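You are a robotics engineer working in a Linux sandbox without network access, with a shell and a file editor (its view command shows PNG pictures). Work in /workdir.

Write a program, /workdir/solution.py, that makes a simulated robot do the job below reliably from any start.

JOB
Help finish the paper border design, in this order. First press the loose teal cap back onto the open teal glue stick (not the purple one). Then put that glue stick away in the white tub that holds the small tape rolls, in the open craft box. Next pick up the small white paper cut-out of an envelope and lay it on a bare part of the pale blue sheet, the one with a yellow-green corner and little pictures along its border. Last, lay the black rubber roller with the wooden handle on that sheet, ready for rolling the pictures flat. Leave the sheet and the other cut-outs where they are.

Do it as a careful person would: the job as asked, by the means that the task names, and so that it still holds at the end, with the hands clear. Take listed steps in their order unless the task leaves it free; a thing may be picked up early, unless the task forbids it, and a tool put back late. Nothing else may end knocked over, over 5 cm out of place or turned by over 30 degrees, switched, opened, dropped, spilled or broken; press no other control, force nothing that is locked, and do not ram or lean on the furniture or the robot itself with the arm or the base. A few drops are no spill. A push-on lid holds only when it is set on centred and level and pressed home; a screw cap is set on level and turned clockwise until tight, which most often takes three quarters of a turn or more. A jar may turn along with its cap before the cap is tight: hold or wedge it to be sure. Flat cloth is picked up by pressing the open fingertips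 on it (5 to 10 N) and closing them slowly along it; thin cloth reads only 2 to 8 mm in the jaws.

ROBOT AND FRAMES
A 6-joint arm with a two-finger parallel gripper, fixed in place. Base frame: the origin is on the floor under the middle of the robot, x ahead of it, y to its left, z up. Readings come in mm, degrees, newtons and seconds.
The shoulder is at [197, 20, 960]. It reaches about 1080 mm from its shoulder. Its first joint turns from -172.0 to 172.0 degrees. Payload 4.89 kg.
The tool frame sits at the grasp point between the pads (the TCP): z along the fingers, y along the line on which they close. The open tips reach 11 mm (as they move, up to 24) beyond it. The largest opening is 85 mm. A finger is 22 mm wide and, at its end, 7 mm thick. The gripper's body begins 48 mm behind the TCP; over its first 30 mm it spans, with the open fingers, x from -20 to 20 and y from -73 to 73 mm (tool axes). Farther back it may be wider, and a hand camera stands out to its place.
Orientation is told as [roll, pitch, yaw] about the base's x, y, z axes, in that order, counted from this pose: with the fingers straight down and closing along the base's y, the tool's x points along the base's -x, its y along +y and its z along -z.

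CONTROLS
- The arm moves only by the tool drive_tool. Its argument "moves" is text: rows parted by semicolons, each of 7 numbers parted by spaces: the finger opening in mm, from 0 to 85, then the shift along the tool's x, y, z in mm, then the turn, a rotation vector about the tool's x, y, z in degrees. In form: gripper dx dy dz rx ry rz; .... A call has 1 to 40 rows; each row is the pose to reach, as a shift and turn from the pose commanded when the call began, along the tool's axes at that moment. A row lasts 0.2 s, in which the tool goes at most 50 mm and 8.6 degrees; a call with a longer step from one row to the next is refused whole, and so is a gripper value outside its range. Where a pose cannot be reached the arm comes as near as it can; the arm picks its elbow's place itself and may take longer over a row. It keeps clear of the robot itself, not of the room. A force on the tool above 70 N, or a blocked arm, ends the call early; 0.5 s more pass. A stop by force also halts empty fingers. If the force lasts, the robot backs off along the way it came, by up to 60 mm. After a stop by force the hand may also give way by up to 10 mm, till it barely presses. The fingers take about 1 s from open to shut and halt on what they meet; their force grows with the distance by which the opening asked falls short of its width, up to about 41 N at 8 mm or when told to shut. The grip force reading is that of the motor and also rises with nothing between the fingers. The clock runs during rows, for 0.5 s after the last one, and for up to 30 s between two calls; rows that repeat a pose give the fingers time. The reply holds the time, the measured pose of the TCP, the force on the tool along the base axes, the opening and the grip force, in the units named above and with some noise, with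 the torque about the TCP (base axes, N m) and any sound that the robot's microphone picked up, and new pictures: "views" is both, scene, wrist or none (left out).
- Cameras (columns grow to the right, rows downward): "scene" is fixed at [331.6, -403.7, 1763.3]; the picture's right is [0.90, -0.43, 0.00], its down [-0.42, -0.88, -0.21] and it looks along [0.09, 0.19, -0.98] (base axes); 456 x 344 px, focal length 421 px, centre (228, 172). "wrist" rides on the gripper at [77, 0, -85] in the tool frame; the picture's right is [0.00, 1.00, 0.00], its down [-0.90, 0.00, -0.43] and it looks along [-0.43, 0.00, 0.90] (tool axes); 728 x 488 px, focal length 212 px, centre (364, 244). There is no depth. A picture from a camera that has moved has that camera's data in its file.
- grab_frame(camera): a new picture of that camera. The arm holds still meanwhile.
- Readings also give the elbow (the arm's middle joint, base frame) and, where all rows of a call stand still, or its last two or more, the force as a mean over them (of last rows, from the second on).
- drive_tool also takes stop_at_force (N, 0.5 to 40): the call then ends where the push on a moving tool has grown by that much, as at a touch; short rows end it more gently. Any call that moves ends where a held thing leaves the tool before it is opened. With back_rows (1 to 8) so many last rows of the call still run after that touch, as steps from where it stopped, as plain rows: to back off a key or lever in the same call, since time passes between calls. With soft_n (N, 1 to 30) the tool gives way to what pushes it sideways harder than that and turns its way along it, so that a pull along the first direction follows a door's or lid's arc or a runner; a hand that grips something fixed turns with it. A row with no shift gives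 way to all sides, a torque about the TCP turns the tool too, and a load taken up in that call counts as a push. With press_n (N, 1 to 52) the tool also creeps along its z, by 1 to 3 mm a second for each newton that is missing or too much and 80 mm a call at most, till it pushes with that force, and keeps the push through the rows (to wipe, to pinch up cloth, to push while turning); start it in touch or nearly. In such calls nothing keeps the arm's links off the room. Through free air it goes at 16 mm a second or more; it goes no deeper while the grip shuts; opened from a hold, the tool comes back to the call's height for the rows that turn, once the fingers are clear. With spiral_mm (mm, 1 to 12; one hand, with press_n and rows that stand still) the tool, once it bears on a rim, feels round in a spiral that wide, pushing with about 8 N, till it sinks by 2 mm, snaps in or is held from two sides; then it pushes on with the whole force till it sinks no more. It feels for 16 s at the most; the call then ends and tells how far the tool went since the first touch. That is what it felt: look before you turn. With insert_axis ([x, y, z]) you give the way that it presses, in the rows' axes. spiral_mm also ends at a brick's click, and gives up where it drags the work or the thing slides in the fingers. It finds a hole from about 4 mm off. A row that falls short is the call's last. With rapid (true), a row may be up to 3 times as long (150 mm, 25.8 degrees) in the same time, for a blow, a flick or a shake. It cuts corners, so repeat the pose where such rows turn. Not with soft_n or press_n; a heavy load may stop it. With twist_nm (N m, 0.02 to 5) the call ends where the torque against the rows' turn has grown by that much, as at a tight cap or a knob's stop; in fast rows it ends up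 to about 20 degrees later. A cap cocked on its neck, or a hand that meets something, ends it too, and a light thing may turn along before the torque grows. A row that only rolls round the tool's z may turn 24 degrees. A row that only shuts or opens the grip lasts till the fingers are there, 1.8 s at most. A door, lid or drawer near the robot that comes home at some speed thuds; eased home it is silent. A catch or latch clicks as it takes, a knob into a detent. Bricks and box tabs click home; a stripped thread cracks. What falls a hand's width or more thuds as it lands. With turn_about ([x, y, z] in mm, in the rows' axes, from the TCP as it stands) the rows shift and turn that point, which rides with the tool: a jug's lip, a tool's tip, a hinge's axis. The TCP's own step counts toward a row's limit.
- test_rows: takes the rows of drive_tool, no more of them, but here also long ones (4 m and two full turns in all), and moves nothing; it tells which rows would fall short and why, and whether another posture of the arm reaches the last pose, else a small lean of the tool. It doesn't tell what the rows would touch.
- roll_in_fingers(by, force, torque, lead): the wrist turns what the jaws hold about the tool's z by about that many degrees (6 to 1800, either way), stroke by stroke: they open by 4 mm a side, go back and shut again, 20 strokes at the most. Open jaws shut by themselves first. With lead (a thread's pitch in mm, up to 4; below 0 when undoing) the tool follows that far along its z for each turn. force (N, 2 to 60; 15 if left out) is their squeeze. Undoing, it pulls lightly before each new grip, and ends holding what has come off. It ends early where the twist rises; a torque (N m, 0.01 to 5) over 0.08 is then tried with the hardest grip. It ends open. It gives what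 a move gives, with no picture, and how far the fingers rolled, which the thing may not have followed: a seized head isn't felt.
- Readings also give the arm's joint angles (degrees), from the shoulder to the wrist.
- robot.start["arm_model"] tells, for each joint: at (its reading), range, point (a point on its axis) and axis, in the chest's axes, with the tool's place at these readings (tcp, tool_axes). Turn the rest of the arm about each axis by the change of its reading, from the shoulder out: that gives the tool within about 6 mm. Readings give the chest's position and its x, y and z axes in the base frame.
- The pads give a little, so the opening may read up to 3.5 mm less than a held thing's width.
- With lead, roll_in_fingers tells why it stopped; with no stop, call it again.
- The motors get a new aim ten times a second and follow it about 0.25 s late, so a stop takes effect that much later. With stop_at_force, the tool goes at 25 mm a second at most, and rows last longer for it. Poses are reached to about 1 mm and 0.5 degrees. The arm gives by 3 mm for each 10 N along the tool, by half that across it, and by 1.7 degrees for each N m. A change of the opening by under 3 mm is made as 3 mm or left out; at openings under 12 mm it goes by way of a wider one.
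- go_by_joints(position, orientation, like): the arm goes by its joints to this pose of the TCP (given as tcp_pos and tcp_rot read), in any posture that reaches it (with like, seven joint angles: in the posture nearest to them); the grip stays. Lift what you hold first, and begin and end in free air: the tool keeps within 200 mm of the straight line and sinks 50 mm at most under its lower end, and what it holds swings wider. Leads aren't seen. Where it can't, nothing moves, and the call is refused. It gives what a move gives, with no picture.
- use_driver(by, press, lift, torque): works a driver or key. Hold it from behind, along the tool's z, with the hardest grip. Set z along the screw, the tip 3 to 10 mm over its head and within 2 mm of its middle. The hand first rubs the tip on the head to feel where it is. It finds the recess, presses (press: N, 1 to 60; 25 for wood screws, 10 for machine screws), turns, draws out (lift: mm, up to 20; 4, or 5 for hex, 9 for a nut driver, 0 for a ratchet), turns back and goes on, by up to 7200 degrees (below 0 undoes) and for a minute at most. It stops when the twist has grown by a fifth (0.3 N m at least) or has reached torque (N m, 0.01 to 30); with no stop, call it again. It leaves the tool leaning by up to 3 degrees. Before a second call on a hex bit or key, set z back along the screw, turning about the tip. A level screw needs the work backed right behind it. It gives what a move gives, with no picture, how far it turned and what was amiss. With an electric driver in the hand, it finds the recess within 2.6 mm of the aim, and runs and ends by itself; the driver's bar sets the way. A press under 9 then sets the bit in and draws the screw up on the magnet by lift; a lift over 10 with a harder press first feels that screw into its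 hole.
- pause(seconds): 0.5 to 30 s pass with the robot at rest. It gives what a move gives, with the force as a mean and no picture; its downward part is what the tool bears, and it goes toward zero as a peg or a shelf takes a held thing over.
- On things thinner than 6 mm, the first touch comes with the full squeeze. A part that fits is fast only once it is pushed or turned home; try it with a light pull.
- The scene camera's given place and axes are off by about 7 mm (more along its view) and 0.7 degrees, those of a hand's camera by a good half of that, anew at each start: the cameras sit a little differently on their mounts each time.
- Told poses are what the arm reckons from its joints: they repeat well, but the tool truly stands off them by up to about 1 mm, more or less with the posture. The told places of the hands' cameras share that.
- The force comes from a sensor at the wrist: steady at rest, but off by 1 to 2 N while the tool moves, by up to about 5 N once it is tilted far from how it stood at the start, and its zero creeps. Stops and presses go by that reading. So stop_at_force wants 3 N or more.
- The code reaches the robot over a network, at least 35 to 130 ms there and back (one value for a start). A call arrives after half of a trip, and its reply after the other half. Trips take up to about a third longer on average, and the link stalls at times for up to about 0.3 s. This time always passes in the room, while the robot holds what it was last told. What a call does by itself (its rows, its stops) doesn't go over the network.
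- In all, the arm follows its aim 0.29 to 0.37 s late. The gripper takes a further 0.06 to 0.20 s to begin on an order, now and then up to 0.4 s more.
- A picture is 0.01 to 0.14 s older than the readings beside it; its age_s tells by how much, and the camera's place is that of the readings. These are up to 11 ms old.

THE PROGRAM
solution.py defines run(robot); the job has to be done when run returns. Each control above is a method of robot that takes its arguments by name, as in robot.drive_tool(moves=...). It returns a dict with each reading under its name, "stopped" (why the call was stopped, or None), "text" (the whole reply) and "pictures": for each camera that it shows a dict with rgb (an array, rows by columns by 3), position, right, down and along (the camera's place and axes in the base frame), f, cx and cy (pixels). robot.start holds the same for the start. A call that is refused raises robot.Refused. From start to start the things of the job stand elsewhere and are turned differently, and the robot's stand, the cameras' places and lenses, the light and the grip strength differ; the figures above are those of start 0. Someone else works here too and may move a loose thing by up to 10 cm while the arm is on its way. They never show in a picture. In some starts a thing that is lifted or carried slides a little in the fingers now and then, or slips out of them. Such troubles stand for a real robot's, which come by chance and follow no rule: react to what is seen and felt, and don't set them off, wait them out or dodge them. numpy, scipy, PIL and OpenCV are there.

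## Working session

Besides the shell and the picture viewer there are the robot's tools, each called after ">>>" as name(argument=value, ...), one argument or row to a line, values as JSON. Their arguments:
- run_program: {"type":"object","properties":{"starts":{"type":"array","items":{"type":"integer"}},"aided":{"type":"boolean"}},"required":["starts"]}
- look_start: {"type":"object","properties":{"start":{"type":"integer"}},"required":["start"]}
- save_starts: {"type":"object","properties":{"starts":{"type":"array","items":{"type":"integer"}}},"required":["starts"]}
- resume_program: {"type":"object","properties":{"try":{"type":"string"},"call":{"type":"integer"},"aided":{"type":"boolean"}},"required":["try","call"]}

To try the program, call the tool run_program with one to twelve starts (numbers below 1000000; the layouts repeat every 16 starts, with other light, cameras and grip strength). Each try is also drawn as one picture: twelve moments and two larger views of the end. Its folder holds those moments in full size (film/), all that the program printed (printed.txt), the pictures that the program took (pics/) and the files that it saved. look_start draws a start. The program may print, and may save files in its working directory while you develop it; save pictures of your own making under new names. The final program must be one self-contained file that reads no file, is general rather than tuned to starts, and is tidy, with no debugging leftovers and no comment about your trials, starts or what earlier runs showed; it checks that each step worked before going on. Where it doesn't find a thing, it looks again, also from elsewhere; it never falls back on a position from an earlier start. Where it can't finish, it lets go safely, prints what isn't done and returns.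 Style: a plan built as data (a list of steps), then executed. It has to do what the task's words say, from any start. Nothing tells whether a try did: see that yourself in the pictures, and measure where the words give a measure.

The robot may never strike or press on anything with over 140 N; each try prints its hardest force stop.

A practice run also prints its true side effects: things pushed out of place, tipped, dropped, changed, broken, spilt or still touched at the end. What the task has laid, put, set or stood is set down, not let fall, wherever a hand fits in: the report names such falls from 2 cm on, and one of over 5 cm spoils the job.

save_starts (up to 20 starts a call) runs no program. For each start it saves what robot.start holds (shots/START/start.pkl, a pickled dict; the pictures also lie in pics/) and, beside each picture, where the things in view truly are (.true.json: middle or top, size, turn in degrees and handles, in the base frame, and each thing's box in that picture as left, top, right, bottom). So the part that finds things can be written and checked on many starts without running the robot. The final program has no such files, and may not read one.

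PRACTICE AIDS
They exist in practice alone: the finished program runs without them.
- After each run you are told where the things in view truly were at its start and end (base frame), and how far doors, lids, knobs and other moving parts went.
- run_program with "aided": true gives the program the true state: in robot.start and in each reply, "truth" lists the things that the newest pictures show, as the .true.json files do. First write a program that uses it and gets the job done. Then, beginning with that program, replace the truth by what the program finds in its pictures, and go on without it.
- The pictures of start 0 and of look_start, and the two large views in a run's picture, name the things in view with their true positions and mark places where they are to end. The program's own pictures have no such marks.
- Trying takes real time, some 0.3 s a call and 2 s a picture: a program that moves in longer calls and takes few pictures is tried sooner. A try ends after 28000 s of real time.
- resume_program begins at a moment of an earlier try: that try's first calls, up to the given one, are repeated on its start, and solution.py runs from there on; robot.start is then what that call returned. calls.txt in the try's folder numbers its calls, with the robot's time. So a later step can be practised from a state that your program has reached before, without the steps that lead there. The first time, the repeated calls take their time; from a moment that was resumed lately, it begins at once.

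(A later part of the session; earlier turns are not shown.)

```bash
cd /workdir && ls && cat src/e_job.py
```

```text
build.py
dev.py
dev_dir.py
dev_drop.py
dev_flip.py
dev_near.py
dev_once.py
dev_resume.py
dev_stress.py
dump.py
e1.py
ed.py
exp1.py
exp10.py
exp11.py
exp2.py
exp3.py
exp4.py
exp5.py
exp6.py
exp7.py
exp8.py
exp9.py
lg.py
lib0.py
m.py
mont.py
pics
rp.py
runs
shots
sl.py
solution.py
src
src_016
src_017
src_024
src_028
src_031
start0
t1.py
t_asl.py
t_cache.py
t_cal.py
t_cal2.py
t_dbg.py
t_inv.py
t_inv2.py
t_inv3.py
t_inv4.py
t_map.py
t_mem.py
t_ortho.py
t_plan.py
t_pur.py
t_r2.py
t_r3.py
t_r4.py
t_r5.py
t_r6.py
t_r7.py
t_rol.py
t_route.py
t_see.py
t_see2.py
t_sh.py
t_sh2.py
t_tall.py
t_tip.py
t_tow.py
t_tub.py
t_yaw.py
t_z.py
v
vis.py
# ---------------------------------------------------------------- the job

AT_HANDLE = 38.0          # opening of the jaws beside the roller's handle
AT_ROD = 44.0             # and beside the cap or the glue stick

# What the fingers hold: its outline and a point of it in the tool frame, the hand's angles at which it
# is level, and how its ends lay in the picture when it was gripped.
Held = namedtuple('Held', 'name width body point angles offsets', defaults=(None,) * 4)


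# The room to the rim of the sheet's bare part, the envelope's spot on it, and the ways in which the roller fits on it.
Sheet = namedtuple('Sheet', 'room spot rollers prints gaps')


class Job:
    """The actions of the plan.  Each one looks first, acts, and raises Trouble unless it worked."""

    def __init__(self, robot):
        self.robot, self.arm = robot, Arm(robot)
        self.z = self.table = self.chart = self.sheet = self.held = self.roller_goal = None
        self.views, self.surveys = [], 0
        self.places, self.falls = {}, {}    # by name: things as last seen, and about where fallen ones lie
        self.snags = 0                      # how often in a row the fingers found no room beside a thing
        self.doubts = []                    # places at which a thing was missed just before gripping it
        self.cap_is_on = False

    # ------------------------------------------------------------ looking

    def survey(self):
        """Picture the table from above; each further survey looks from other places."""
        arm = self.arm
        z = arm.ceiling - 320.0 if self.z is None else self.z
        points = survey_points(self.robot.start['pictures']['scene'], z, 3 + self.surveys % 2)
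        points = min(points, points[::-1], key=lambda way: apart(way[0], arm.pose.position))
        distance = (405.0, 350.0, 330.0)[self.surveys % 3]
        self.views = [arm.look(point, distance, 0.6 * outward(point), grip=None if self.held else WIDE)
                      for point in points]
        self.surveys += 1

    def find_table(self):
        self.z = calibrate(self.views, self.arm.mount, find_table_height(self.views), False)
        self.arm.ceiling = self.z + 235.0
        self.draw_chart()

    def draw_chart(self):
        self.table = find_table(self.views, self.z)
        chart = self.chart = Chart(self.views, self.table, self.z)
        towers = chart.distance(chart.towers)
        self.arm.crowded = lambda pose: hand_room(chart, towers, [pose]) < 10.0

    def calibrate_camera(self):
        """Turn the camera over the small things, touch the bare table, and fit the camera's mount."""
        arm, chart = self.arm, self.chart
        scraps = cv2.morphologyEx(np.uint8(chart.clutter), cv2.MORPH_TOPHAT, disc(22)) > 0
        points, tall = chart.grid.points(self.z), chart.distance(chart.tall)
        handy = self.table.holds(points, 120.0) & (radius_of(points) < 780.0)
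        variety = blur(cv2.Canny(255 * np.uint8(scraps), 50, 150), 30.0)
        middle = points[np.unravel_index((variety * (handy & (tall > 150.0))).argmax(), tall.shape)]
        for turn in (-115.0, 0.0, 115.0):
            arm.travel(Pose(middle + 150.0 * UP, np.array([0.0, 0.0, swing(middle) + turn])),
                       None if turn < 0 else self.z + 150.0, look=True)
            self.views.append(arm.view)
        self.z = calibrate(self.views, arm.mount, self.z, False)
        self.draw_chart()
        spot = self.bare_spot(middle, 45.0, 140.0)
        pose = Pose.placing(TIPS, spot, arm.pose.angles)
        arm.travel(pose.shifted(24.0 * UP), self.z + 130.0, grip=0.0)
        if not arm.feel(pose.shifted(-24.0 * UP), 3.0, 3.0):
            raise Trouble('the table is not where the pictures put it')
        self.z = arm.pose.position[2] - TIP - 0.2
        arm.ceiling = self.z + 235.0
        arm.lift(110.0, grip=WIDE)
        calibrate(self.views, arm.mount, self.z, True)
        self.draw_chart()

    def tall_things(self, chart):
        """The cells of what could be knocked over; the teal stick counts where it now stands."""
        stick = self.places.get('glue stick')
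        return chart.tall | (chart.covered(stick.body(), 4.0) if stick and stick.standing else False)

    def tall_round(self, point):
        """Distance map of the tall things round a point, but for what stands on it."""
        return self.chart.distance(self.tall_things(self.chart) & ~self.chart.covered(point[None], 23.0))

    def cramped(self, rod):
        """Whether something tall stands so near a low thing that the upright hand does not fit over it."""
        return rod.centre[2] < self.z + 30.0 and self.chart.grid.read(self.tall_round(rod.centre), rod.centre)[0] < 45.0

    def ground(self):
        """What lies and stands on the table now, but for the thing in the fingers."""
        chart, roller = self.chart, self.places.get('roller')
        under = chart.covered(roller.footprint(), 10.0) if roller else np.zeros(chart.grid.shape, bool)
        clutter = chart.clutter & ~under
        if self.sheet:
            clutter &= self.sheet.room < -4.0
        if self.held and self.held.name == 'roller':
            under[:] = False
        return Ground(chart, clutter | under, opened(clutter, 10) | under, self.tall_things(chart))

    def bare_spot(self, near, gap, headroom):
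        """The place on bare table nearest to a point, with that gap to all things and more to the large ones."""
        ground, points = self.ground(), self.chart.grid.points(self.z)
        lacks = (gap - ground.scraps, headroom - ground.tall, headroom - 40.0 - ground.bulky,
                 1.5 * headroom - ground.towers, 90.0 - self.table.inside(points), radius_of(points) - 800.0)
        cost = np.linalg.norm((points - near)[..., :2], axis=-1) + 20.0 * np.maximum(lacks, 0.0).sum(0)
        return points[np.unravel_index(cost.argmin(), cost.shape)]

    def look_about(self, point, distance, spread):
        """Two pictures from either side of a point, from where nothing tall hides it."""
        chart, point, tall = self.chart, at_height(point, self.z), self.tall_round(point)

        def clear_sight(turn):
            line = point + np.outer([-70.0, -45.0, 45.0, 70.0], heading(outward(point) + turn + 90))
            return min(chart.grid.read(tall, line).min(), 15.0) - 0.05 * abs(turn)

        yaw = outward(point) + max(range(-75, 76, 15), key=clear_sight)
        sides = sorted((point + side * spread * heading(yaw + 90) for side in (-1, 1)),
                       key=lambda side: apart(side, self.arm.pose.position))
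        grip = None if self.held else WIDE
        return [self.arm.look(sides[0], distance, yaw, grip=grip),
                self.arm.look(sides[1], distance, yaw, self.arm.pose.position[2], grip)]

    def locate(self, name, guess, close_look):
        """Find a thing: where it fell or was last seen, where the survey suggests, and then in new surveys."""
        last = self.falls.get(name, self.places[name][0] if self.places.get(name) else None)
        for attempt in range(4):
            if attempt > 1:
                self.survey()
            if attempt == 1 and name in self.falls:
                continue
            for point in guess()[:3] if attempt else [] if last is None else [last]:
                found = close_look(point)
                if found and apart(found[0], point) > 45.0:
                    found = close_look(found[0])
                if found:
                    self.places[name] = found
                    if name in self.falls:
                        self.falls[name] = found[0]
                    return found
        self.places.pop(name, None)
        raise Trouble(f'the {name} is nowhere to be seen')

    def locate_rod(self, name, length, other=None):
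        def pick_from(views, grid, least, rises):
            rods = find_rods(views, grid, self.z, length, least, rises)
            return [rod for rod in rods if not other or apart(rod.centre, other.centre) > 22.0]

        def guess():
            rods = pick_from(self.views, self.chart.grid, 0.15, rises[::2])
            return [rod.centre for k, rod in enumerate(rods)
                    if all(apart(rod.centre, better.centre) > 30.0 for better in rods[:k])]

        def close_look(point):
            views = self.look_about(point, *((200.0, 80.0) if length == CAP_HEIGHT else (260.0, 140.0)))
            rod = next(iter(pick_from(views, Grid.around(point, 170.0, 2.0), 0.5, rises)), None)
            if rod and rod.standing and length != STICK_HEIGHT:
                rod = settle_rod(views, rod)
            return rod and turned_right_way(views, rod)

        rises = (0.0, 14.0, 35.0) if name in self.falls else (0.0,)
        return self.locate(name, guess, close_look)

    def note_roller(self):
        """Note where the roller lies, to keep clear of it."""
        self.places['roller'] = find_roller(self.views, self.chart.grid, self.z, self.table)

    # ------------------------------------------------------------ holding

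    def roomy_yaw(self, point, wish, pitch=0.0):
        """The yaw nearest to `wish` at which the open fingers have room beside a cap or stick.

        A pitched hand leans across the arm: leaning along it would bring the forearm down onto the table.
        """
        distance, balls = self.tall_round(point), WHOLE_HAND if pitch else FINGERS

        def merit(yaw):
            room = hand_room(self.chart, distance, [Pose.placing(TIPS - 6.0 * UP, point, [0.0, pitch, yaw])], balls)
            return min(room, 25.0) - 0.03 * abs(yaw - wish)

        def allowed(yaw):
            return wrist_allows(yaw, point) and pitch * abs(heading(yaw) @ heading(swing(point))) < 35.0

        return max(filter(allowed, wish + np.arange(-270.0, 271.0, 5.0)), key=merit)

    def check_grip(self):
        held = self.held
        if abs(self.arm.opening - held.width) > max(0.2 * held.width, 0.8):
            self.held, self.falls[held.name] = None, at_height(self.arm.earlier.outer(TIPS), self.z)
            raise Trouble(f'the {held.name} is not in the fingers')

    def doubt(self, name, place):
        """A picture from close by misses a thing: seek it anew, unless that has twice led back to the same place."""
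        self.doubts.append(place)
        if sum(apart(place, earlier) < 5.0 for earlier in self.doubts) < 3:
            raise Trouble(f'the {name} has been moved')

    def snagged(self, name):
        self.snags += 1
        raise Snag(f'the fingers met something beside the {name}')

    def grip_rod(self, name):
        self.arm.jaws(30.0, 10.0, look=True)
        self.held = Held(name, 2 * ROD_RADIUS)
        self.check_grip()
        self.places.pop(name, None)
        self.snags = 0

    def take_standing(self, name, rod, depth):
        """Grip a standing cap or stick with the fingertips that far below its top, and note how it is held."""
        arm, half, pitch = self.arm, rod.length / 2 * UP, -20.0 * self.cramped(rod)
        yaw = self.roomy_yaw(rod.centre, outward(rod.centre) + wrap(70.0 * self.snags, 180.0), pitch)
        for _ in range(2):
            hover = arm.upright(TIPS, rod.centre + half + 14.0 * UP, yaw, pitch)
            arm.travel(hover, max(hover.position[2] + 25.0, self.z + 135.0), grip=50.0, look=True)
            seen = settle_rod([arm.view], rod, True)
            if share_within(arm.view, 'teal', seen.body()) < 0.3:
                self.doubt(name, rod.centre)
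                break
            rod, shift = seen, apart(seen.centre, rod.centre)
            if shift < 4.0:
                break
        if arm.feel(arm.upright(TIPS, rod.centre + half - depth * UP, yaw, pitch)):
            self.snagged(name)
        self.grip_rod(name)
        rod = settle_rod([arm.view], rod._replace(centre=at_height(arm.pose.outer(TIPS), rod.centre[2])), True)
        self.held = self.held._replace(body=arm.pose.inner(rod.body()), point=arm.pose.inner(rod.centre - half),
                                       angles=arm.pose.angles, offsets=end_offsets(arm.view, rod.body()))

    def take_across(self, name, rod, grasp, angles):
        """Grip a cap or stick across its middle; `angles` are the hand's when it is to be set down."""
        arm = self.arm
        arm.travel(grasp.shifted(-45.0 * grasp.axes[:, 2]), self.z + 150.0, grip=AT_ROD - 4.0, look=True)
        if DEBUG: print('   across',name,rod.centre.round(),rod.axis.round(1),[round(share_within(arm.view,l,rod.body()),2) for l in ('teal','deep')],[round(outlined([arm.view],rod,r),2) for r in (4.0,7.0)])
        if outlined([arm.view], rod, 4.0) < 0.55:
            self.doubt(name, rod.centre)
        arm.feel(grasp, 3.0, 4.0)
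        if np.linalg.norm(arm.pose.position - grasp.position) > 7.0:
            self.snagged(name)
        self.grip_rod(name)
        self.held = self.held._replace(body=grasp.inner(rod.body()), point=grasp.inner(rod.centre), angles=angles)

    def take_lying(self, name, rod):
        """Grip a lying or leaning cap or stick from above; if the fingers have no room, shift it for the next try.

        To keep clear of tall things the hand may lean, take a stick off its middle, or take the cap by its ends.
        """
        yaw = swing(rod.centre) + wrap(angle_of(rod.axis) - swing(rod.centre), 180.0)
        shifts, turns = ((0.0,), (0, 180, -180, 90, -90)) if name == 'cap' else ((0.0, 24.0, -24.0), (0, 180, -180))
        grasps = [self.arm.upright(TIPS - (4.5 if pitch else 10.0) * UP, rod.centre + by * rod.axis, yaw + turn, pitch)
                  for pitch, by, turn in itertools.product((0.0, -25.0, 25.0), shifts, turns)
                  if wrist_allows(yaw + turn, rod.centre)]
        tall = self.chart.distance(self.tall_things(self.chart))
        grasp = max(grasps, key=lambda grasp: min(hand_room(self.chart, tall, [grasp], WHOLE_HAND), 3.0))
        slope = np.degrees(np.arcsin(rod.axis[2])) * np.round(rod.axis @ heading(grasp.angles[2]))
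        try:
            self.take_across(name, rod, grasp, grasp.angles + [0.0, slope, 0.0])
        except Snag:
            self.drag_free(rod, yaw)
            raise

    def drag_free(self, rod, yaw):
        """Set the nearly shut fingertips astride a lying rod and drag it sideways, toward the more open side."""
        arm, bulky = self.arm, self.ground().bulky
        sides = sorted((heading(yaw + 90), heading(yaw - 90)),
< truncated lines 342-605 >
...             break
        else:
            raise Trouble('the sheet is nowhere to be seen')
        chart = self.chart
        room = -chart.distance(bare)
        rollers, prints, gaps = roller_places(chart, room, chart.distance(chart.tall))
        spots = chart.grid.points(self.z)[::3, ::3][room[::3, ::3] > min(36.0, room.max() - 6.0)]
        spot = max(spots, key=lambda spot: min(chart.grid.read(room, spot)[0] - 33.0,
                                               gaps_beside(prints, gaps, spot).max()))
        self.sheet = Sheet(room, spot, rollers, prints, gaps)

    def find_envelope(self):
        def guess():
            found = find_envelope(self.views, self.chart.grid, self.z)
            return [found.centre] if found else []

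        def close_look(point):
            view = self.arm.look(point, 235.0, np.clip(self.arm.pose.angles[2], swing(point) - 90, swing(point) + 90),
                                 grip=WIDE)
            return find_envelope([view], Grid.around(point, 150.0, 1.0), self.z)

        return self.locate('envelope', guess, close_look)

    def slide_envelope(self):
        """Slide the envelope under the shut fingertips until its end juts over the table's edge."""
        arm = self.arm
        for _ in range(4):
            envelope = self.find_envelope()
            if self.table.beyond(envelope.centre) > -60.0:
                self.see_edge(arm.view, envelope.centre)
            jut = self.table.beyond(envelope.centre) + ENVELOPE_LENGTH / 2
            if abs(jut - OVERHANG) < 3.5 and abs(wrap(envelope.angle - self.table.edge.angle, 180.0)) < 12.0:
                return
            path = self.way_to_edge(envelope)
            arm.travel(path[0].shifted(45.0 * UP), self.z + 150.0, grip=40.0, look=True)
            if not self.still_there(envelope):
                continue
            arm.follow([path[0].shifted(10.0 * UP)], grip=0.0)
            arm.jaws(0.0)
            if not arm.feel(path[0].shifted(-6.0 * UP), 3.0, 3.0):
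                raise Trouble('the fingertips do not reach the envelope')
            arm.follow(path, step=12.0, turn=6.0, press_n=4.0)
            arm.lift(25.0, step=8.0)
            self.places['envelope'] = Flat(at_height(path[-1].position, self.z), self.table.edge.angle)
        raise Trouble('the envelope does not come to the edge')

    def still_there(self, envelope):
        """Whether the last picture shows white paper all over the envelope's place."""
        view = self.arm.view
        borders = [rectangle(*envelope, ENVELOPE_LENGTH - less, ENVELOPE_WIDTH - less, 6) for less in (8.0, -8.0)]
        inside, outside = view.sample(view.blue, borders)
        return np.mean(inside - outside > 0.08) > 0.6

    def see_edge(self, view, near):
        table = self.table
        edge = find_edge(view, near - table.beyond(near) * heading(table.edge.angle), table.edge.angle)
        if edge:
            shift = (edge.centre - table.edge.centre) @ heading(table.edge.angle + 90)
            self.table = table._replace(edge=edge, sides=np.subtract(table.sides, shift))

    def way_to_edge(self, envelope):
        """Picture the way from the envelope to the table's edge afresh, and plan the slide."""
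        arm, table = self.arm, self.table
        inward = -heading(table.edge.angle)
        foot = envelope.centre + table.beyond(envelope.centre) * inward
        views = [arm.view]
        if apart(foot, envelope.centre) > 60.0:
            across = heading(table.edge.angle + 90)
            middle = (foot + envelope.centre) / 2
            for point in (middle + 70.0 * across, middle - 70.0 * across, foot + 50.0 * inward):
                views.append(arm.look(point, 260.0, arm.pose.angles[2], over=self.z + 175.0))
            self.see_edge(views[-1], foot)
        chart = Chart(views if len(views) > 1 else views + self.views, self.table, self.z)
        clutter = chart.clutter & ~chart.covered(rectangle(*envelope, ENVELOPE_LENGTH, ENVELOPE_WIDTH), 6.0)
        if self.places.get('roller'):
            clutter |= chart.covered(self.places['roller'].footprint(), 0.0)
        return plan_slide(chart, self.table, envelope, chart.distance(clutter),
                          self.chart.grid.read(self.ground().tall, chart.grid.points(self.z)))

    def take_envelope(self):
        """Take the jutting end by its faces, from the side."""
        arm, envelope, edge = self.arm, self.places['envelope'], self.table.edge
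        tips = envelope.centre + (6.0 - self.table.beyond(envelope.centre)) * heading(edge.angle) + 4.0 * UP
        for swivel in (15.0, 0.0, 25.0, -12.0, 35.0, -25.0):
            grasp = Pose.placing(TIPS, tips, sideways(wrap(edge.angle + 180.0) + swivel, 10.0))
            ready = grasp.shifted(-40.0 * grasp.axes[:, 2])
            high = ready.shifted(150.0 * UP)
            way = [Pose(high.position, grasp.angles * [0, 0, 1]), high, ready]
            if arm.can_follow(way + [grasp]):
                break
        else:
            raise Trouble('the arm cannot come at the envelope from the side')
        arm.follow(way, grip=24.0)
        if arm.feel(grasp):
            raise Trouble('the fingers met something at the edge')
        arm.jaws(18.0, 12.0, 0.0)
        self.held = Held('envelope', 1.4)
        self.check_grip()
        arm.lift(25.0, step=8.0)
        self.check_grip()

    def lay_envelope(self):
        """Bring the envelope's far end down onto the sheet, open the fingers and draw them out from under it."""
        arm, chart, spot = self.arm, self.chart, self.sheet.spot
        box = chart.covered(rectangle(*self.places['tub'], TUB_LENGTH, TUB_WIDTH), 70.0)
        standing = chart.distance(self.tall_things(chart) | box)

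        def release(direction):
            return Pose.placing(TIPS, spot - 16.0 * heading(direction) + 13.5 * UP, sideways(direction, 38.0))

        def merit(direction):
            poses = [release(direction), release(direction).shifted(-40.0 * heading(direction))]
            return min(hand_room(chart, standing, poses), 150.0) - 0.3 * abs(direction - outward(spot))

        for direction in sorted(outward(spot) + np.arange(-80.0, 81.0, 10.0), key=merit, reverse=True):
            pose = release(direction)
            way = [Pose(at_height(end.position, self.z + 185.0), end.angles * [0, 0, 1]) for end in (arm.pose, pose)]
            way += [pose.shifted(90.0 * UP), pose.shifted(18.0 * UP)]
            if arm.can_follow(way + [pose, pose.shifted(-40.0 * heading(direction))]):
                break
        else:
            raise Trouble('the arm cannot bring the envelope to the sheet')
        arm.follow(way, step=35.0)
        self.check_grip()
        arm.feel(pose, 3.0, 4.0)
        arm.jaws(12.0, 12.0)
        self.held, self.places['envelope'] = None, Flat(spot, direction)
        self.falls.pop('envelope', None)
        arm.follow([arm.pose.shifted(-38.0 * heading(direction))], step=6.0)
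        high = arm.raised(arm.pose, self.z + 170.0)
        arm.follow([high, Pose(high.position, high.angles * [0, 0, 1])])

    def check_envelope(self):
        spot = self.places['envelope'].centre
        for distance, turn in ((250.0, 0.0), (215.0, -45.0), (290.0, 45.0)):
            view = self.arm.look(spot, distance, outward(spot) + turn, over=self.z + 165.0, grip=WIDE)
            envelope = find_envelope([view], Grid.around(spot, 110.0, 1.0), self.z, False)
            if envelope and self.chart.grid.read(self.sheet.room, envelope.centre)[0] > 15.0:
                self.places['envelope'] = envelope
                return
        raise Trouble('the envelope does not lie on the bare part of the sheet')

    # ------------------------------------------------------------ the roller

    def find_roller(self, yaw=None):
        def guess():
            where = self.views, self.chart.grid, self.z, self.table
            found = find_roller(*where)
            return [found.drum] if found else [place for place, _ in find_drums(*where) if radius_of(place) < 880.0]

        def close_look(point):
            aim = (290.0, outward(point)) if yaw is None else (225.0, yaw)
            known = self.places.get('roller')
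            middle = known.spine(DRUM_RADIUS) if known and apart(known.drum, point) < 5.0 else point
            view = self.arm.look(at_height(middle, self.z), *aim, grip=WIDE)
            return find_roller([view], Grid.around(point, 170.0, 2.0), self.z, self.table)

        return self.locate('roller', guess, close_look)

    def plan_roller(self, roller):
        """A grasp on the handle, next to the frame; where the roller is to lie; and the turn between them."""
        arm, sheet, chart = self.arm, self.sheet, self.chart
        tall = chart.distance(self.tall_things(chart))
        gaps = gaps_beside(sheet.prints, sheet.gaps, self.places['envelope'].centre)
        options = []
        for distance, flip in itertools.product((HANDLE_START + 12.0, HANDLE_START + 28.0), (0.0, 180.0)):
            point = roller.spine(distance)
            yaw = swing(point) + wrap(roller.angle + flip - swing(point))
            lean = np.radians(np.abs(arm.upright(TIPS - 8.0 * UP, point, yaw).angles[:2]))
            dip = (point[2] - self.z - 2.5 - np.sin(lean) @ [AT_HANDLE / 2 + 7.0, 11.0]) / np.cos(lean).prod()
            grasp = arm.upright(TIPS - min(dip, 10.0) * UP, point, yaw)
            room = min(hand_room(chart, tall, [grasp]), 15.0)
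            for goal, gap in zip(sheet.rollers, gaps):
                turn = swing(goal.drum) + wrap(yaw + goal.angle - roller.angle - swing(goal.drum)) - yaw
                in_range = wrist_allows(yaw, point) and wrist_allows(yaw + turn, goal.spine(distance))
                if in_range and gap > max(gaps.max() - 12.0, -20.0):
                    effort = 0.02 * abs(turn) + 0.03 * apart(goal.drum, roller.drum) + 0.5 * distance + 0.04 * flip
                    options.append((gap + 2 * room - effort, grasp, goal, turn))
        if not options:
            raise Trouble('the wrist cannot turn the roller onto the sheet')
        return max(options, key=lambda option: option[0])[1:]

    def take_roller(self):
        arm, roller = self.arm, self.find_roller()
        for _ in range(4):
            earlier, roller = roller, self.find_roller(self.plan_roller(roller)[0].angles[2])
            if apart(earlier.spine(HANDLE_START), roller.spine(HANDLE_START)) < 6.0:
                break
        else:
            raise Trouble('the pictures do not agree on where the roller lies')
        grasp, goal, turn = self.plan_roller(roller)
        arm.travel(grasp.shifted(-45.0 * grasp.axes[:, 2]), self.z + 130.0, grip=AT_HANDLE, look=True)
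        if share_within(arm.view, 'dark', roller.drum_body()) < 0.85:
            self.doubt('roller', roller.drum)
        if arm.feel(grasp):
            raise Trouble('the fingers met something beside the handle')
        arm.jaws(26.0, 0.0)
        self.held = Held('roller', 2 * HANDLE_RADIUS - 1.0, arm.pose.inner(roller.footprint()),
                         arm.pose.inner(roller.drum), arm.pose.angles)
        self.check_grip()
        self.roller_goal = goal, self.holding(goal.drum, arm.pose.angles[2] + turn)

    def lay_roller(self):
        goal, pose = self.roller_goal
        self.carry(pose)
        self.arm.feel(pose.shifted(-0.5 * UP), 16.0, 4.0)
        self.check_grip()
        self.let_go(AT_HANDLE)
        self.places['roller'] = goal

    def check_roller(self):
        goal = self.places['roller']
        view = self.arm.look(at_height(goal.spine(55.0), self.z), 300.0, self.arm.pose.angles[2], grip=WIDE)
        roller = find_roller([view], Grid.around(goal.drum, 120.0, 2.0), self.z, self.table)
        if not roller or self.chart.grid.read(self.sheet.room, roller.footprint()).min() < -25.0:
            raise Trouble('the roller does not lie on the sheet')
        self.places['roller'] = roller

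    # ------------------------------------------------------------ after trouble, and at the end

    def put_down(self):
        """Set down what the fingers still hold, on the nearest bare table."""
        arm = self.arm
        if self.held:
            self.check_grip()
            here = arm.pose.outer(TIPS)
            if self.held.name == 'envelope':
                return self.lay_envelope()
            if self.held.body is not None:
                if here[2] > self.z + 70.0:
                    arm.lift(max(self.z + 125.0 - here[2], 10.0), step=10.0)
                gap = 60.0 if self.held.name == 'roller' else 30.0
                self.set_down(self.bare_spot(here, gap, 95.0), arm.pose.angles[2])

    def clear_hand(self):
        """Open the fingers and rise clear of everything, with the fingers down."""
        arm = self.arm
        if arm.grip < 30.0:
            arm.jaws(max(arm.opening + 12.0, 30.0))
        self.held = None
        if arm.pose.outer(TIPS)[2] < self.z + 60.0 and np.abs(arm.pose.angles[:2]).max() > 30.0:
            arm.follow([arm.pose.shifted(-35.0 * (arm.pose.axes[:, 2] + 0.18 * UP))], step=10.0)
        high = arm.raised(arm.pose, arm.ceiling)
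        arm.follow([high, arm.raised(Pose(high.position, high.angles * [0, 0, 1]), arm.ceiling)], step=30.0)


Step = namedtuple('Step', 'goal tries actions')

PLAN = [
    Step('look over the table', 3, [Job.survey, Job.find_table, Job.calibrate_camera, Job.note_roller]),
    Step('press the cap onto the teal glue stick', 10,
         [Job.find_open_stick, Job.take_cap, Job.set_cap_on, Job.press_cap]),
    Step('put the glue stick in the tape tub', 8, [Job.find_tub, Job.take_stick, Job.put_in_tub, Job.check_stick]),
    Step('lay the envelope on the sheet', 4,
         [Job.find_sheet, Job.slide_envelope, Job.take_envelope, Job.lay_envelope, Job.check_envelope]),
    Step('lay the roller on the sheet', 10, [Job.take_roller, Job.lay_roller, Job.check_roller]),
]


def attempt(job, actions):
    """Run actions in order; tell whether all of them worked.  A search that comes up empty is trouble, too."""
    try:
        for action in actions:
            action(job)
    except (Trouble, ValueError, IndexError) as trouble:
        if DEBUG or not isinstance(trouble, Trouble): import traceback; print(traceback.format_exc()[-600:])
        print(f'Trouble: {trouble}.')
        return False
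    return True


def back_off(job):
    """Set down what is held and take the hand clear, in spite of further trouble."""
    for action in (Job.put_down, Job.clear_hand):
        any(attempt(job, [action]) for _ in range(3))


def run(robot):
    job = Job(robot)
    for number, step in enumerate(PLAN):
        for _ in range(step.tries):
            if attempt(job, step.actions):
                print(f'Done: {step.goal}.')
                break
            back_off(job)
        else:
            print('Not done: ' + '; '.join(later.goal for later in PLAN[number:]) + '.')
            return
    back_off(job)
```

```bash
cd /workdir && cat src/c_arm.py src/d_plan.py && cat lg.py dev_near.py
```

```text
# ---------------------------------------------------------------- the arm

class Pose(namedtuple('Pose', 'position angles')):
    """A pose of the TCP.  The yaw is not wrapped: it counts how far the wrist has turned."""

    @classmethod
    def placing(cls, offset, target, angles):
        """The pose that puts a point of the tool frame at `target`."""
        return cls(target - tool_axes(angles) @ offset, np.array(angles, float))

    @property
    def axes(self):
        return tool_axes(self.angles)

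    def shifted(self, by):
        return Pose(self.position + by, self.angles)

    def outer(self, offsets):
        """Points of the tool frame in the base frame."""
        return self.position + np.asarray(offsets) @ self.axes.T

    def inner(self, points):
        """Points of the base frame in the tool frame."""
        return (points - self.position) @ self.axes


TIPS = np.array([0.0, 0.0, TIP])


def sideways(direction, dip):
    """Angles at which the fingers point along a heading, `dip` below level, one above the other."""
    return np.array([90.0 - dip, 0.0, direction - 90.0])


def wrist_allows(yaw, point):
    return abs(swing(point) - yaw) <= WRIST_RANGE


class Arm:
    def __init__(self, robot):
        self.robot, self.reply, self.grip = robot, robot.start, WIDE
        self.pose = Pose(np.array(robot.start['tcp_pos'], float), np.array(robot.start['tcp_rot'], float))
        self.earlier = self.pose    # where the hand was a moment before the last move ended
        self.shoulder = robot.start['chest position'][2]
        self.mount = np.zeros(6)
        self.ceiling = max(self.pose.position[2], self.shoulder + 90.0)    # a height at which the way is free
        self.crowded = lambda pose: False    # whether the hand, under that height, would be near something high
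        self.heard = ''

    @property
    def opening(self):
        return self.reply['opening']

    def reaches(self, pose):
        fingers = pose.axes[:, 2]
        wrist = pose.position - HAND_LENGTH * fingers
        plane = swing(wrist)
        link = np.cross(fingers, heading(plane + 90))
        joint = wrist - WRIST_LINK * link / np.linalg.norm(link) - at_height(FIRST_AXIS, self.shoulder)
        return np.hypot(joint @ heading(plane), joint[2]) <= STRETCH

    def upright(self, offset, target, yaw, pitch=0.0):
        """Like Pose.placing with the fingers down or at a pitch; they lean outward as far as the reach demands."""
        side = np.radians(outward(target) - yaw)
        for lean in np.arange(0.0, 50.0, 1.0):
            pose = Pose.placing(offset, target, [lean * np.sin(side), pitch - lean * np.cos(side), yaw])
            if self.reaches(pose):
                return pose
        raise Trouble('a place is out of reach')

    def raised(self, pose, z):
        """The pose lifted to at least that height, and drawn in as far as the reach demands."""
        pose = pose.shifted(max(z - pose.position[2], 0.0) * UP)
        for _ in range(60):
            if not self.reaches(pose):
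                pose = pose.shifted(-4.0 * heading(outward(pose.position)))
        return pose

    def between(self, poses, step, turn):
        path, last = [], self.pose
        for pose in poses:
            shift, change = pose.position - last.position, pose.angles - last.angles
            count = int(np.ceil(max(np.linalg.norm(shift) / step, np.abs(change).sum() / turn, 1e-6)))
            path += [Pose(last.position + shift * k / count, last.angles + change * k / count)
                     for k in range(1, count + 1)]
            last = pose
        return path

    def rows(self, path, grip):
        turns = Rotation.from_matrix([self.pose.axes.T @ pose.axes for pose in path]).as_rotvec(degrees=True)
        return '; '.join(' '.join(f'{value:.2f}' for value in (grip, *self.pose.inner(pose.position), *turn))
                         for pose, turn in zip(path, turns))

    def drive(self, moves, **options):
        try:
            self.reply = self.robot.drive_tool(moves=moves, **options)
        except self.robot.Refused as refusal:
            raise Trouble(f'a move was refused: {refusal}') from refusal
        angles = np.array(self.reply['tcp_rot'], float)
        angles[2] = self.pose.angles[2] + wrap(angles[2] - self.pose.angles[2])
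        self.pose = Pose(np.array(self.reply['tcp_pos'], float), angles)
        self.heard += str(self.reply.get('heard') or '')
        return self.reply['stopped']

    def follow(self, poses, step=45.0, turn=8.0, grip=None, look=False, **options):
        """Go through poses.  With stop_at_force, tell whether a touch ended the move; other stops are trouble."""
        self.grip = self.grip if grip is None else grip
        path = self.between(poses, step, turn)
        while path:
            turned = [np.abs(pose.angles - self.pose.angles).sum() for pose in path[:37]]
            count = next((k for k, angle in enumerate(turned) if angle > 120.0), len(turned))
            part, path = path[:count], path[count:]
            if 'press_n' in options:
                part = [Pose(at_height(pose.position, self.pose.position[2]), pose.angles) for pose in part]
            if not path:
                part += part[-1:] * (2 if look else 1)
            views = 'wrist' if look and not path else 'none'
            stop = self.drive(self.rows(part, self.grip), views=views, **options)
            reached = np.argmin([np.linalg.norm(pose.position - self.pose.position) for pose in part])
            self.earlier = part[max(reached - 3, 0)]
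            if stop and 'force' in stop and 'stop_at_force' in options:
                return True
            if stop or 'out of reach' in self.reply['text']:
                raise Trouble(f'a move ended early: {stop or "out of reach"}')
            if np.linalg.norm(self.reply['force']) > 15.0:
                raise Trouble('the hand presses on something')
        return False

    def feel(self, pose, force=4.0, step=5.0):
        """Move slowly; tell whether something was touched on the way."""
        return self.follow([pose], step, stop_at_force=force)

    def jaws(self, *openings, look=False):
        self.grip = openings[-1]
        moves = '; '.join(f'{opening:.1f} 0 0 0 0 0 0' for opening in (*openings, self.grip))
        self.drive(moves, views='wrist' if look else 'none')

    def press(self, force):
        self.drive('; '.join([f'{self.grip:.1f} 0 0 0 0 0 0'] * 5), views='none', press_n=force)

    def lift(self, by, **options):
        self.follow([self.raised(self.pose, self.pose.position[2] + by)], **options)

    def route(self, pose, over):
        """Poses that lead up to the height `over`, across and down to a pose."""
        way = [self.raised(self.pose, over), self.raised(pose, over)]
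        path = self.between(way, 22.0, 8.0)
        if over < self.ceiling and any(map(self.crowded, path)):
            return self.route(pose, self.ceiling)
        return (way if all(map(self.reaches, path)) else [self.raised(step, 0.0) for step in path]) + [pose]

    def travel(self, pose, over=None, **options):
        self.follow(self.route(pose, self.ceiling if over is None else over), **options)

    def can_follow(self, poses):
        path = self.between(poses, 150.0, 40.0)
        path = path[::-(-len(path) // 39)] + path[-1:]
        try:
            return 'short' not in self.robot.test_rows(moves=self.rows(path, self.grip))['text']
        except self.robot.Refused:
            return False

    @property
    def view(self):
        """The picture of the last move."""
        return View(self.reply, self.mount)

    def look(self, target, distance, yaw, over=None, grip=None):
        """A picture from straight above a point, or as nearly so as the reach allows."""
        pose = self.upright(CAMERA + distance * UP, target, yaw)
        if self.crowded(pose):
            pose = self.raised(pose, self.ceiling)
        if over is None and apart(pose.position, self.pose.position) < 130.0:
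            over = pose.position[2]
        self.travel(pose, over, grip=grip, look=True)
        return self.view
# ---------------------------------------------------------------- planning

LOW = 30.0                # how high things are carried over the open table
OVERHANG = 18.5           # how far the envelope is slid over the table's edge
FINGER_BACK = 10.0        # how far behind the envelope's middle the sliding fingertips rest


def survey_points(scene, z, parts):
    """Points spread over the part of the table that the scene picture shows within the arm's reach."""
    rgb = np.asarray(scene['rgb'], np.float32)
    excess = blur(rgb[..., 0] - rgb[..., 2], 1.5)
    warm = largest_part(opened(excess > 0.6 * np.percentile(excess, 97), 4))
    rows, cols = np.nonzero(cv2.fillConvexPoly(np.zeros(warm.shape, np.uint8),
                                               cv2.convexHull(cv2.findNonZero(np.uint8(warm))), 1))
    flat = np.stack([(cols - scene['cx']) / scene['f'], (rows - scene['cy']) / scene['f'], np.ones(len(rows))], 1)
    rays = flat @ np.array([scene[name] for name in ('right', 'down', 'along')])
    places = np.asarray(scene['position']) + rays * (z - scene['position'][2]) / rays[:, 2:]
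    offsets = places[:, :2] - FIRST_AXIS
    radius, bearing = np.linalg.norm(offsets, axis=1), np.degrees(np.arctan2(offsets[:, 1], offsets[:, 0]))
    near = (radius > 300.0) & (radius < 950.0) & (np.abs(bearing) < 100.0)
    low, high = np.percentile(bearing[near], [3, 97])
    points = []
    for k, middle in enumerate(np.linspace(low + 6.0, high - 10.0, parts)):
        radii = radius[near][np.argsort(np.abs(bearing[near] - middle))[:1500]]
        inner = np.percentile(radii, 3) + 70.0
        pair = [at_height(FIRST_AXIS, z) + r * heading(middle) for r in (min(inner, 640.0), 770.0)]
        points += pair[::-1] if k % 2 else pair
    return points


def hand_room(chart, distance, poses, balls=HAND):
    """The least horizontal gap between the hand, at any of some poses, and what a distance map measures from."""
    return min((chart.grid.read(distance, pose.outer(balls[:, :3])) - balls[:, 3]).min() for pose in poses)


class Ground:
    """What a carried thing has to pass over, and what it and the hand have to keep away from."""

    def __init__(self, chart, clutter, bulky, tall):
        self.chart, self.read = chart, chart.grid.read
        self.scraps, self.bulky, self.tall, self.towers = map(chart.distance, (clutter, bulky, tall, chart.towers))

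    def room(self, places, angles, load):
        """The least gap from the load and the hand to what is as high as they are, when carried low over places."""
        turned = Pose(np.zeros(3), angles)
        points, balls = turned.outer(load), turned.outer(HAND[:, :3])
        gaps = [self.read(self.tall, places[..., None, :] + points).min(-1)]
        for ball, radius in zip(balls, HAND[:, 3]):
            over_sticks = ball[2] - radius - points[:, 2].min() + LOW > CAPPED_HEIGHT + TUB_FLOOR
            gaps.append(self.read(self.towers if over_sticks else self.tall, places + ball) - radius)
        return np.min(gaps, 0)

    def tolls(self, places, angles, load, bulky_toll):
        turned = Pose(np.zeros(3), angles)
        points = places[..., None, :] + turned.outer(load)
        scraps, bulky = (self.read(near, points).min(-1) for near in (self.scraps, self.bulky))
        inside, room = self.chart.table.inside(points).min(-1), self.room(places, angles, load)
        awkward = ~wrist_allows(angles[2], places) | (radius_of(places - HAND_LENGTH * turned.axes[:, 2]) > 900.0)
        return (1.0 + 0.3 * ramp(scraps, 10.0, 0.0) + bulky_toll * ramp(bulky, 20.0, 0.0)
                + 20.0 * ramp(inside, 50.0, 0.0) ** 2 + 100.0 * ramp(room, 25.0, 0.0) ** 2
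                + 1000.0 * (awkward | (room < 0.0) | (inside < -30.0)))

    def route(self, start, goal, load):
        """Poses from one pose to another that keep a load low and over the open table, where a fall does no harm."""
        step, turn = 12.0, goal.angles[2] - start.angles[2]
        ends, points = np.array([start.position, goal.position]), self.chart.grid.points(0.0)
        detour = sum(np.linalg.norm((points - end)[..., :2], axis=-1) for end in ends) / (apart(*ends) + 150.0)
        area = np.vstack([points[self.chart.top & (detour < 1.35)], ends - step, ends + step])
        grid = Grid(start.position - step * np.round((start.position - area.min(0)) / step), area.max(0), step)
        turns = np.arange(min(round(turn / 10.0), 0) - 9, max(round(turn / 10.0), 0) + 10) * 10.0
        bulky_toll = 15.0 if self.read(self.bulky, goal.outer(load)).max() > 0.0 else 0.3    # unless it is to go there
        tolls = np.array([self.tolls(grid.points(0.0), start.angles + angle * UP, load, bulky_toll) for angle in turns])
        first, last = ((np.abs(turns - angle).argmin(), *np.round(grid.cell(pose.position)).astype(int))
                       for pose, angle in ((start, 0.0), (goal, turn)))
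        goals = np.zeros(tolls.shape, bool)
        goals[last] = True
        cells = cheapest_way(tolls, first, goals)[1]
        rows = smoothed(np.column_stack([grid.place(cells[:, 1:]), turns[cells[:, 0]]]), 3)[1:-1]
        way = [start] + [Pose(at_height(row, 0.0), start.angles + row[2] * UP) for row in rows] + [goal]
        return self.at_carrying_height(way, load)

    def at_carrying_height(self, way, load):
        """The poses set so that the load clears what lies under it; beside tall things it does not sink."""
        outlines = [pose.outer(load) for pose in way]
        bottoms = np.array([points[:, 2].min() for points in outlines]) - self.chart.z
        heights = [TUB_RIM + 16.0 if self.read(self.bulky, points).min() < 8.0 else LOW for points in outlines]
        crowded = np.array([self.room(pose.position[None], pose.angles, load)[0] < 8.0 for pose in way])
        heights = ndimage.maximum_filter1d(np.maximum(heights, crowded * bottoms[0]), 3)
        return [pose.shifted(by * UP) for pose, by in zip(way, heights - bottoms)]


def smoothed(way, stride):
    """Some rows of a chain of rows, after rounding its corners; both ends stay."""
    way = ndimage.uniform_filter1d(np.pad(way, ((2, 2), (0, 0)), 'edge'), 5, axis=0, mode='nearest')
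    return np.vstack([way[:-1:stride], way[-1:]])


def plan_slide(chart, table, envelope, flat, tall):
    """Poses of the shut fingertips that slide the envelope lengthwise partly over the table's edge.

    `flat` and `tall` are distance maps of what the envelope and what the hand have to keep clear of.
    """
    step = 5.0
    foot = envelope.centre - table.beyond(envelope.centre) * heading(table.edge.angle)
    low = np.minimum(envelope.centre, foot) - 150.0
    low = envelope.centre - step * np.round((envelope.centre - low) / step)
    grid = Grid(low, np.maximum(envelope.centre, foot) + 150.0, step)
    places, start = grid.points(chart.z), tuple(np.round(grid.cell(envelope.centre)).astype(int))
    aim = OVERHANG - ENVELOPE_LENGTH / 2
    beyond = table.beyond(places)

    def hand(centre, lead, yaw):
        return Pose.placing(TIPS, centre - FINGER_BACK * heading(lead), [0.0, 0.0, yaw])

    def toll(lead, yaw):
        border = rectangle(np.zeros(3), lead, ENVELOPE_LENGTH, ENVELOPE_WIDTH, 4)
        gap = chart.grid.read(flat, places[:, :, None] + border).min(-1)
        balls = hand(np.zeros(3), lead, yaw).outer(HAND[:, :3])
        room = (chart.grid.read(tall, places[:, :, None] + balls) - HAND[:, 3]).min(-1)
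        return (1.0 + 40.0 * np.exp(-np.maximum(gap, -6.0) / 4.0) + 300.0 * np.exp(-np.maximum(room, -12.0) / 4.0)
                + 1e4 * (beyond > max(aim + step, table.beyond(envelope.centre) + step)))

    best = (np.inf, None)
    for lead, side in itertools.product((envelope.angle, envelope.angle + 180.0), (-90.0, 90.0)):
        turn = wrap(table.edge.angle - lead)
        yaw = swing(foot) + wrap(lead + turn + side - swing(foot)) - turn
        if abs(turn) > 125.0 or not (wrist_allows(yaw, envelope.centre) and wrist_allows(yaw + turn, foot)):
            continue
        turns = np.linspace(0.0, turn, 2 + int(abs(turn) / 10.0))
        tolls = np.array([toll(lead + angle, yaw + angle) for angle in turns])
        goals = np.zeros(tolls.shape, bool)
        goals[-1] = np.abs(beyond - aim) <= step / 2
        cost, cells = cheapest_way(tolls, (0, *start), goals)
        if cost < best[0]:
            way = np.column_stack([grid.place(cells[:, 1:]), turns[cells[:, 0]]])
            way[-1, :2] += (aim - table.beyond(at_height(way[-1], 0.0))) * heading(table.edge.angle)[:2]
            best = (cost, [hand(at_height(row, chart.z), lead + row[2], yaw + row[2]) for row in smoothed(way, 2)])
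    if best[1] is None:
        raise Trouble('there is no way to slide the envelope to the edge')
    return best[1]


def cheapest_way(tolls, start, goals):
    """The cheapest chain of cells (layer, row, column) from `start` to one of the goal cells."""
    index = np.arange(tolls.size, dtype=np.int32).reshape(tolls.shape)
    sources, targets, weights = [], [], []
    for move in (move for move in itertools.product((-1, 0, 1), repeat=3) if move > (0, 0, 0)):
        here, there = (tuple(slice(max(sign * d, 0), size + min(sign * d, 0)) for d, size in zip(move, tolls.shape))
                       for sign in (-1, 1))
        sources.append(index[here].ravel())
        targets.append(index[there].ravel())
        weights.append(np.linalg.norm(move) * (tolls[here] + tolls[there]).ravel() / 2)
    graph = coo_matrix((np.concatenate(weights), (np.concatenate(sources), np.concatenate(targets))),
                       (tolls.size, tolls.size))
    costs, before = dijkstra(graph.tocsr(), False, index[start], return_predecessors=True)
    ends = index[goals]
    chain = [ends[(costs[ends] + 10.0 * tolls.ravel()[ends]).argmin()]]
    while before[chain[-1]] >= 0:
        chain.append(before[chain[-1]])
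    return costs[chain[0]], np.column_stack(np.unravel_index(chain[::-1], tolls.shape))


def roller_places(chart, room, tall):
    """Ways to lay the roller on the bare sheet: the rollers, their footprints and the room round each."""
    cells = chart.grid.points(chart.z + DRUM_RADIUS)[::2, ::2][room[::2, ::2] > 15.0]
    rollers, prints, gaps = [], [], []
    for angle in range(0, 360, 10):
        shape = Roller(np.zeros(3), angle)
        footprints = cells[:, None] + shape.footprint()
        gap = chart.grid.read(room, footprints).min(1)
        gap = np.minimum(gap, chart.grid.read(tall, cells + shape.spine(HANDLE_START + 13.0)) - 110.0)
        for k in np.argsort(-gap)[:60]:
            rollers.append(Roller(cells[k], angle))
            prints.append(footprints[k])
            gaps.append(gap[k])
    return rollers, np.array(prints), np.array(gaps)


def gaps_beside(prints, gaps, spot):
    """The room round each roller when the envelope lies at that spot."""
    reach = np.hypot(ENVELOPE_LENGTH, ENVELOPE_WIDTH) / 2
    return np.minimum(gaps, np.linalg.norm((prints - spot)[..., :2], axis=-1).min(1) - reach)
import pickle,sys,numpy as np
def load(run): return pickle.load(open(f'/workdir/runs/{run}/log.pkl','rb'))
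if __name__=='__main__':
    L=load(sys.argv[1]); a=int(sys.argv[2]) if len(sys.argv)>2 else 0; b=int(sys.argv[3]) if len(sys.argv)>3 else len(L)
    for i,(n,k,r,who) in list(enumerate(L))[a:b]:
        if isinstance(r,str): print(i,n,'REFUSED',r[:100]); continue
        if n=='test_rows': print(i,n,r['text'][:80]); continue
        ex={x:y for x,y in k.items() if x not in('moves','views')}
        oth={x:r[x] for x in r if x not in ('clock','tcp_pos','tcp_rot','force','ft_torque','opening','finger_force','joint angles','elbow','chest position','chest axes','stopped','text','pictures','truth','arm_model','mean force') and not x.startswith(('joints allow','stopped in'))}
        print(i,f"{r['clock']:.0f}s",np.round(r['tcp_pos'],1).tolist(),np.round(r['tcp_rot']).astype(int).tolist(),'F',np.round(r['force']).astype(int).tolist(),'o',r['opening'],'g',round(r['finger_force']),'P' if r.get('pictures') else '',(r.get('stopped') or '')[:50],ex or '',str(oth)[:90] if oth else '',who[:40])
# leave the cap right beside a stick, then go on with the plan
def DEV_RUN(robot):
    rng=np.random.default_rng(int(abs(robot.start['pictures']['scene']['position'][0])*1000)+SEED)
    job=Job(robot); arm=job.arm
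    attempt(job,PLAN[0].actions)
    def place(job):
        stick=job.places['glue stick'].centre
        purple=stick+[-23.,-50.,0.]
        base,d=(stick,rng.uniform(-20,110)) if rng.random()<.5 else (purple,rng.uniform(-130,0))
        spot=at_height(base+rng.uniform(32,42)*heading(d),job.z)
        yaw=swing(spot)+wrap(d+180-swing(spot))
        tilt=-rng.choice([25.,55.,55.])
        if tilt<-30: yaw=swing(spot)+wrap(d-swing(spot)); tilt=-tilt
        yaw=float(np.clip(yaw,swing(spot)-165,swing(spot)+165))
        far=spot+70*heading(d)
        job.carry(job.resting(far,yaw))
        arm.follow([job.holding(far+30*UP,yaw,tilt),job.holding(spot+30*UP,yaw,tilt),job.holding(spot+(24 if tilt<0 else 14)*UP,yaw,tilt)],step=12.)
        arm.jaws(40.,40.); print('LEFT',spot.round(),round(d),tilt,'call',len(robot.log))
        arm.follow([arm.pose.shifted(40*heading(d)+25*UP)],step=10.)
        job.held=None; job.falls['cap']=spot
    for _ in range(3):
        if attempt(job,[Job.find_open_stick,Job.take_cap,place]): break
        back_off(job)
    back_off(job)
    for _ in range(6):
        if attempt(job,PLAN[1].actions): print('ok'); break
        back_off(job)
    back_off(job)
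SEED=1
```

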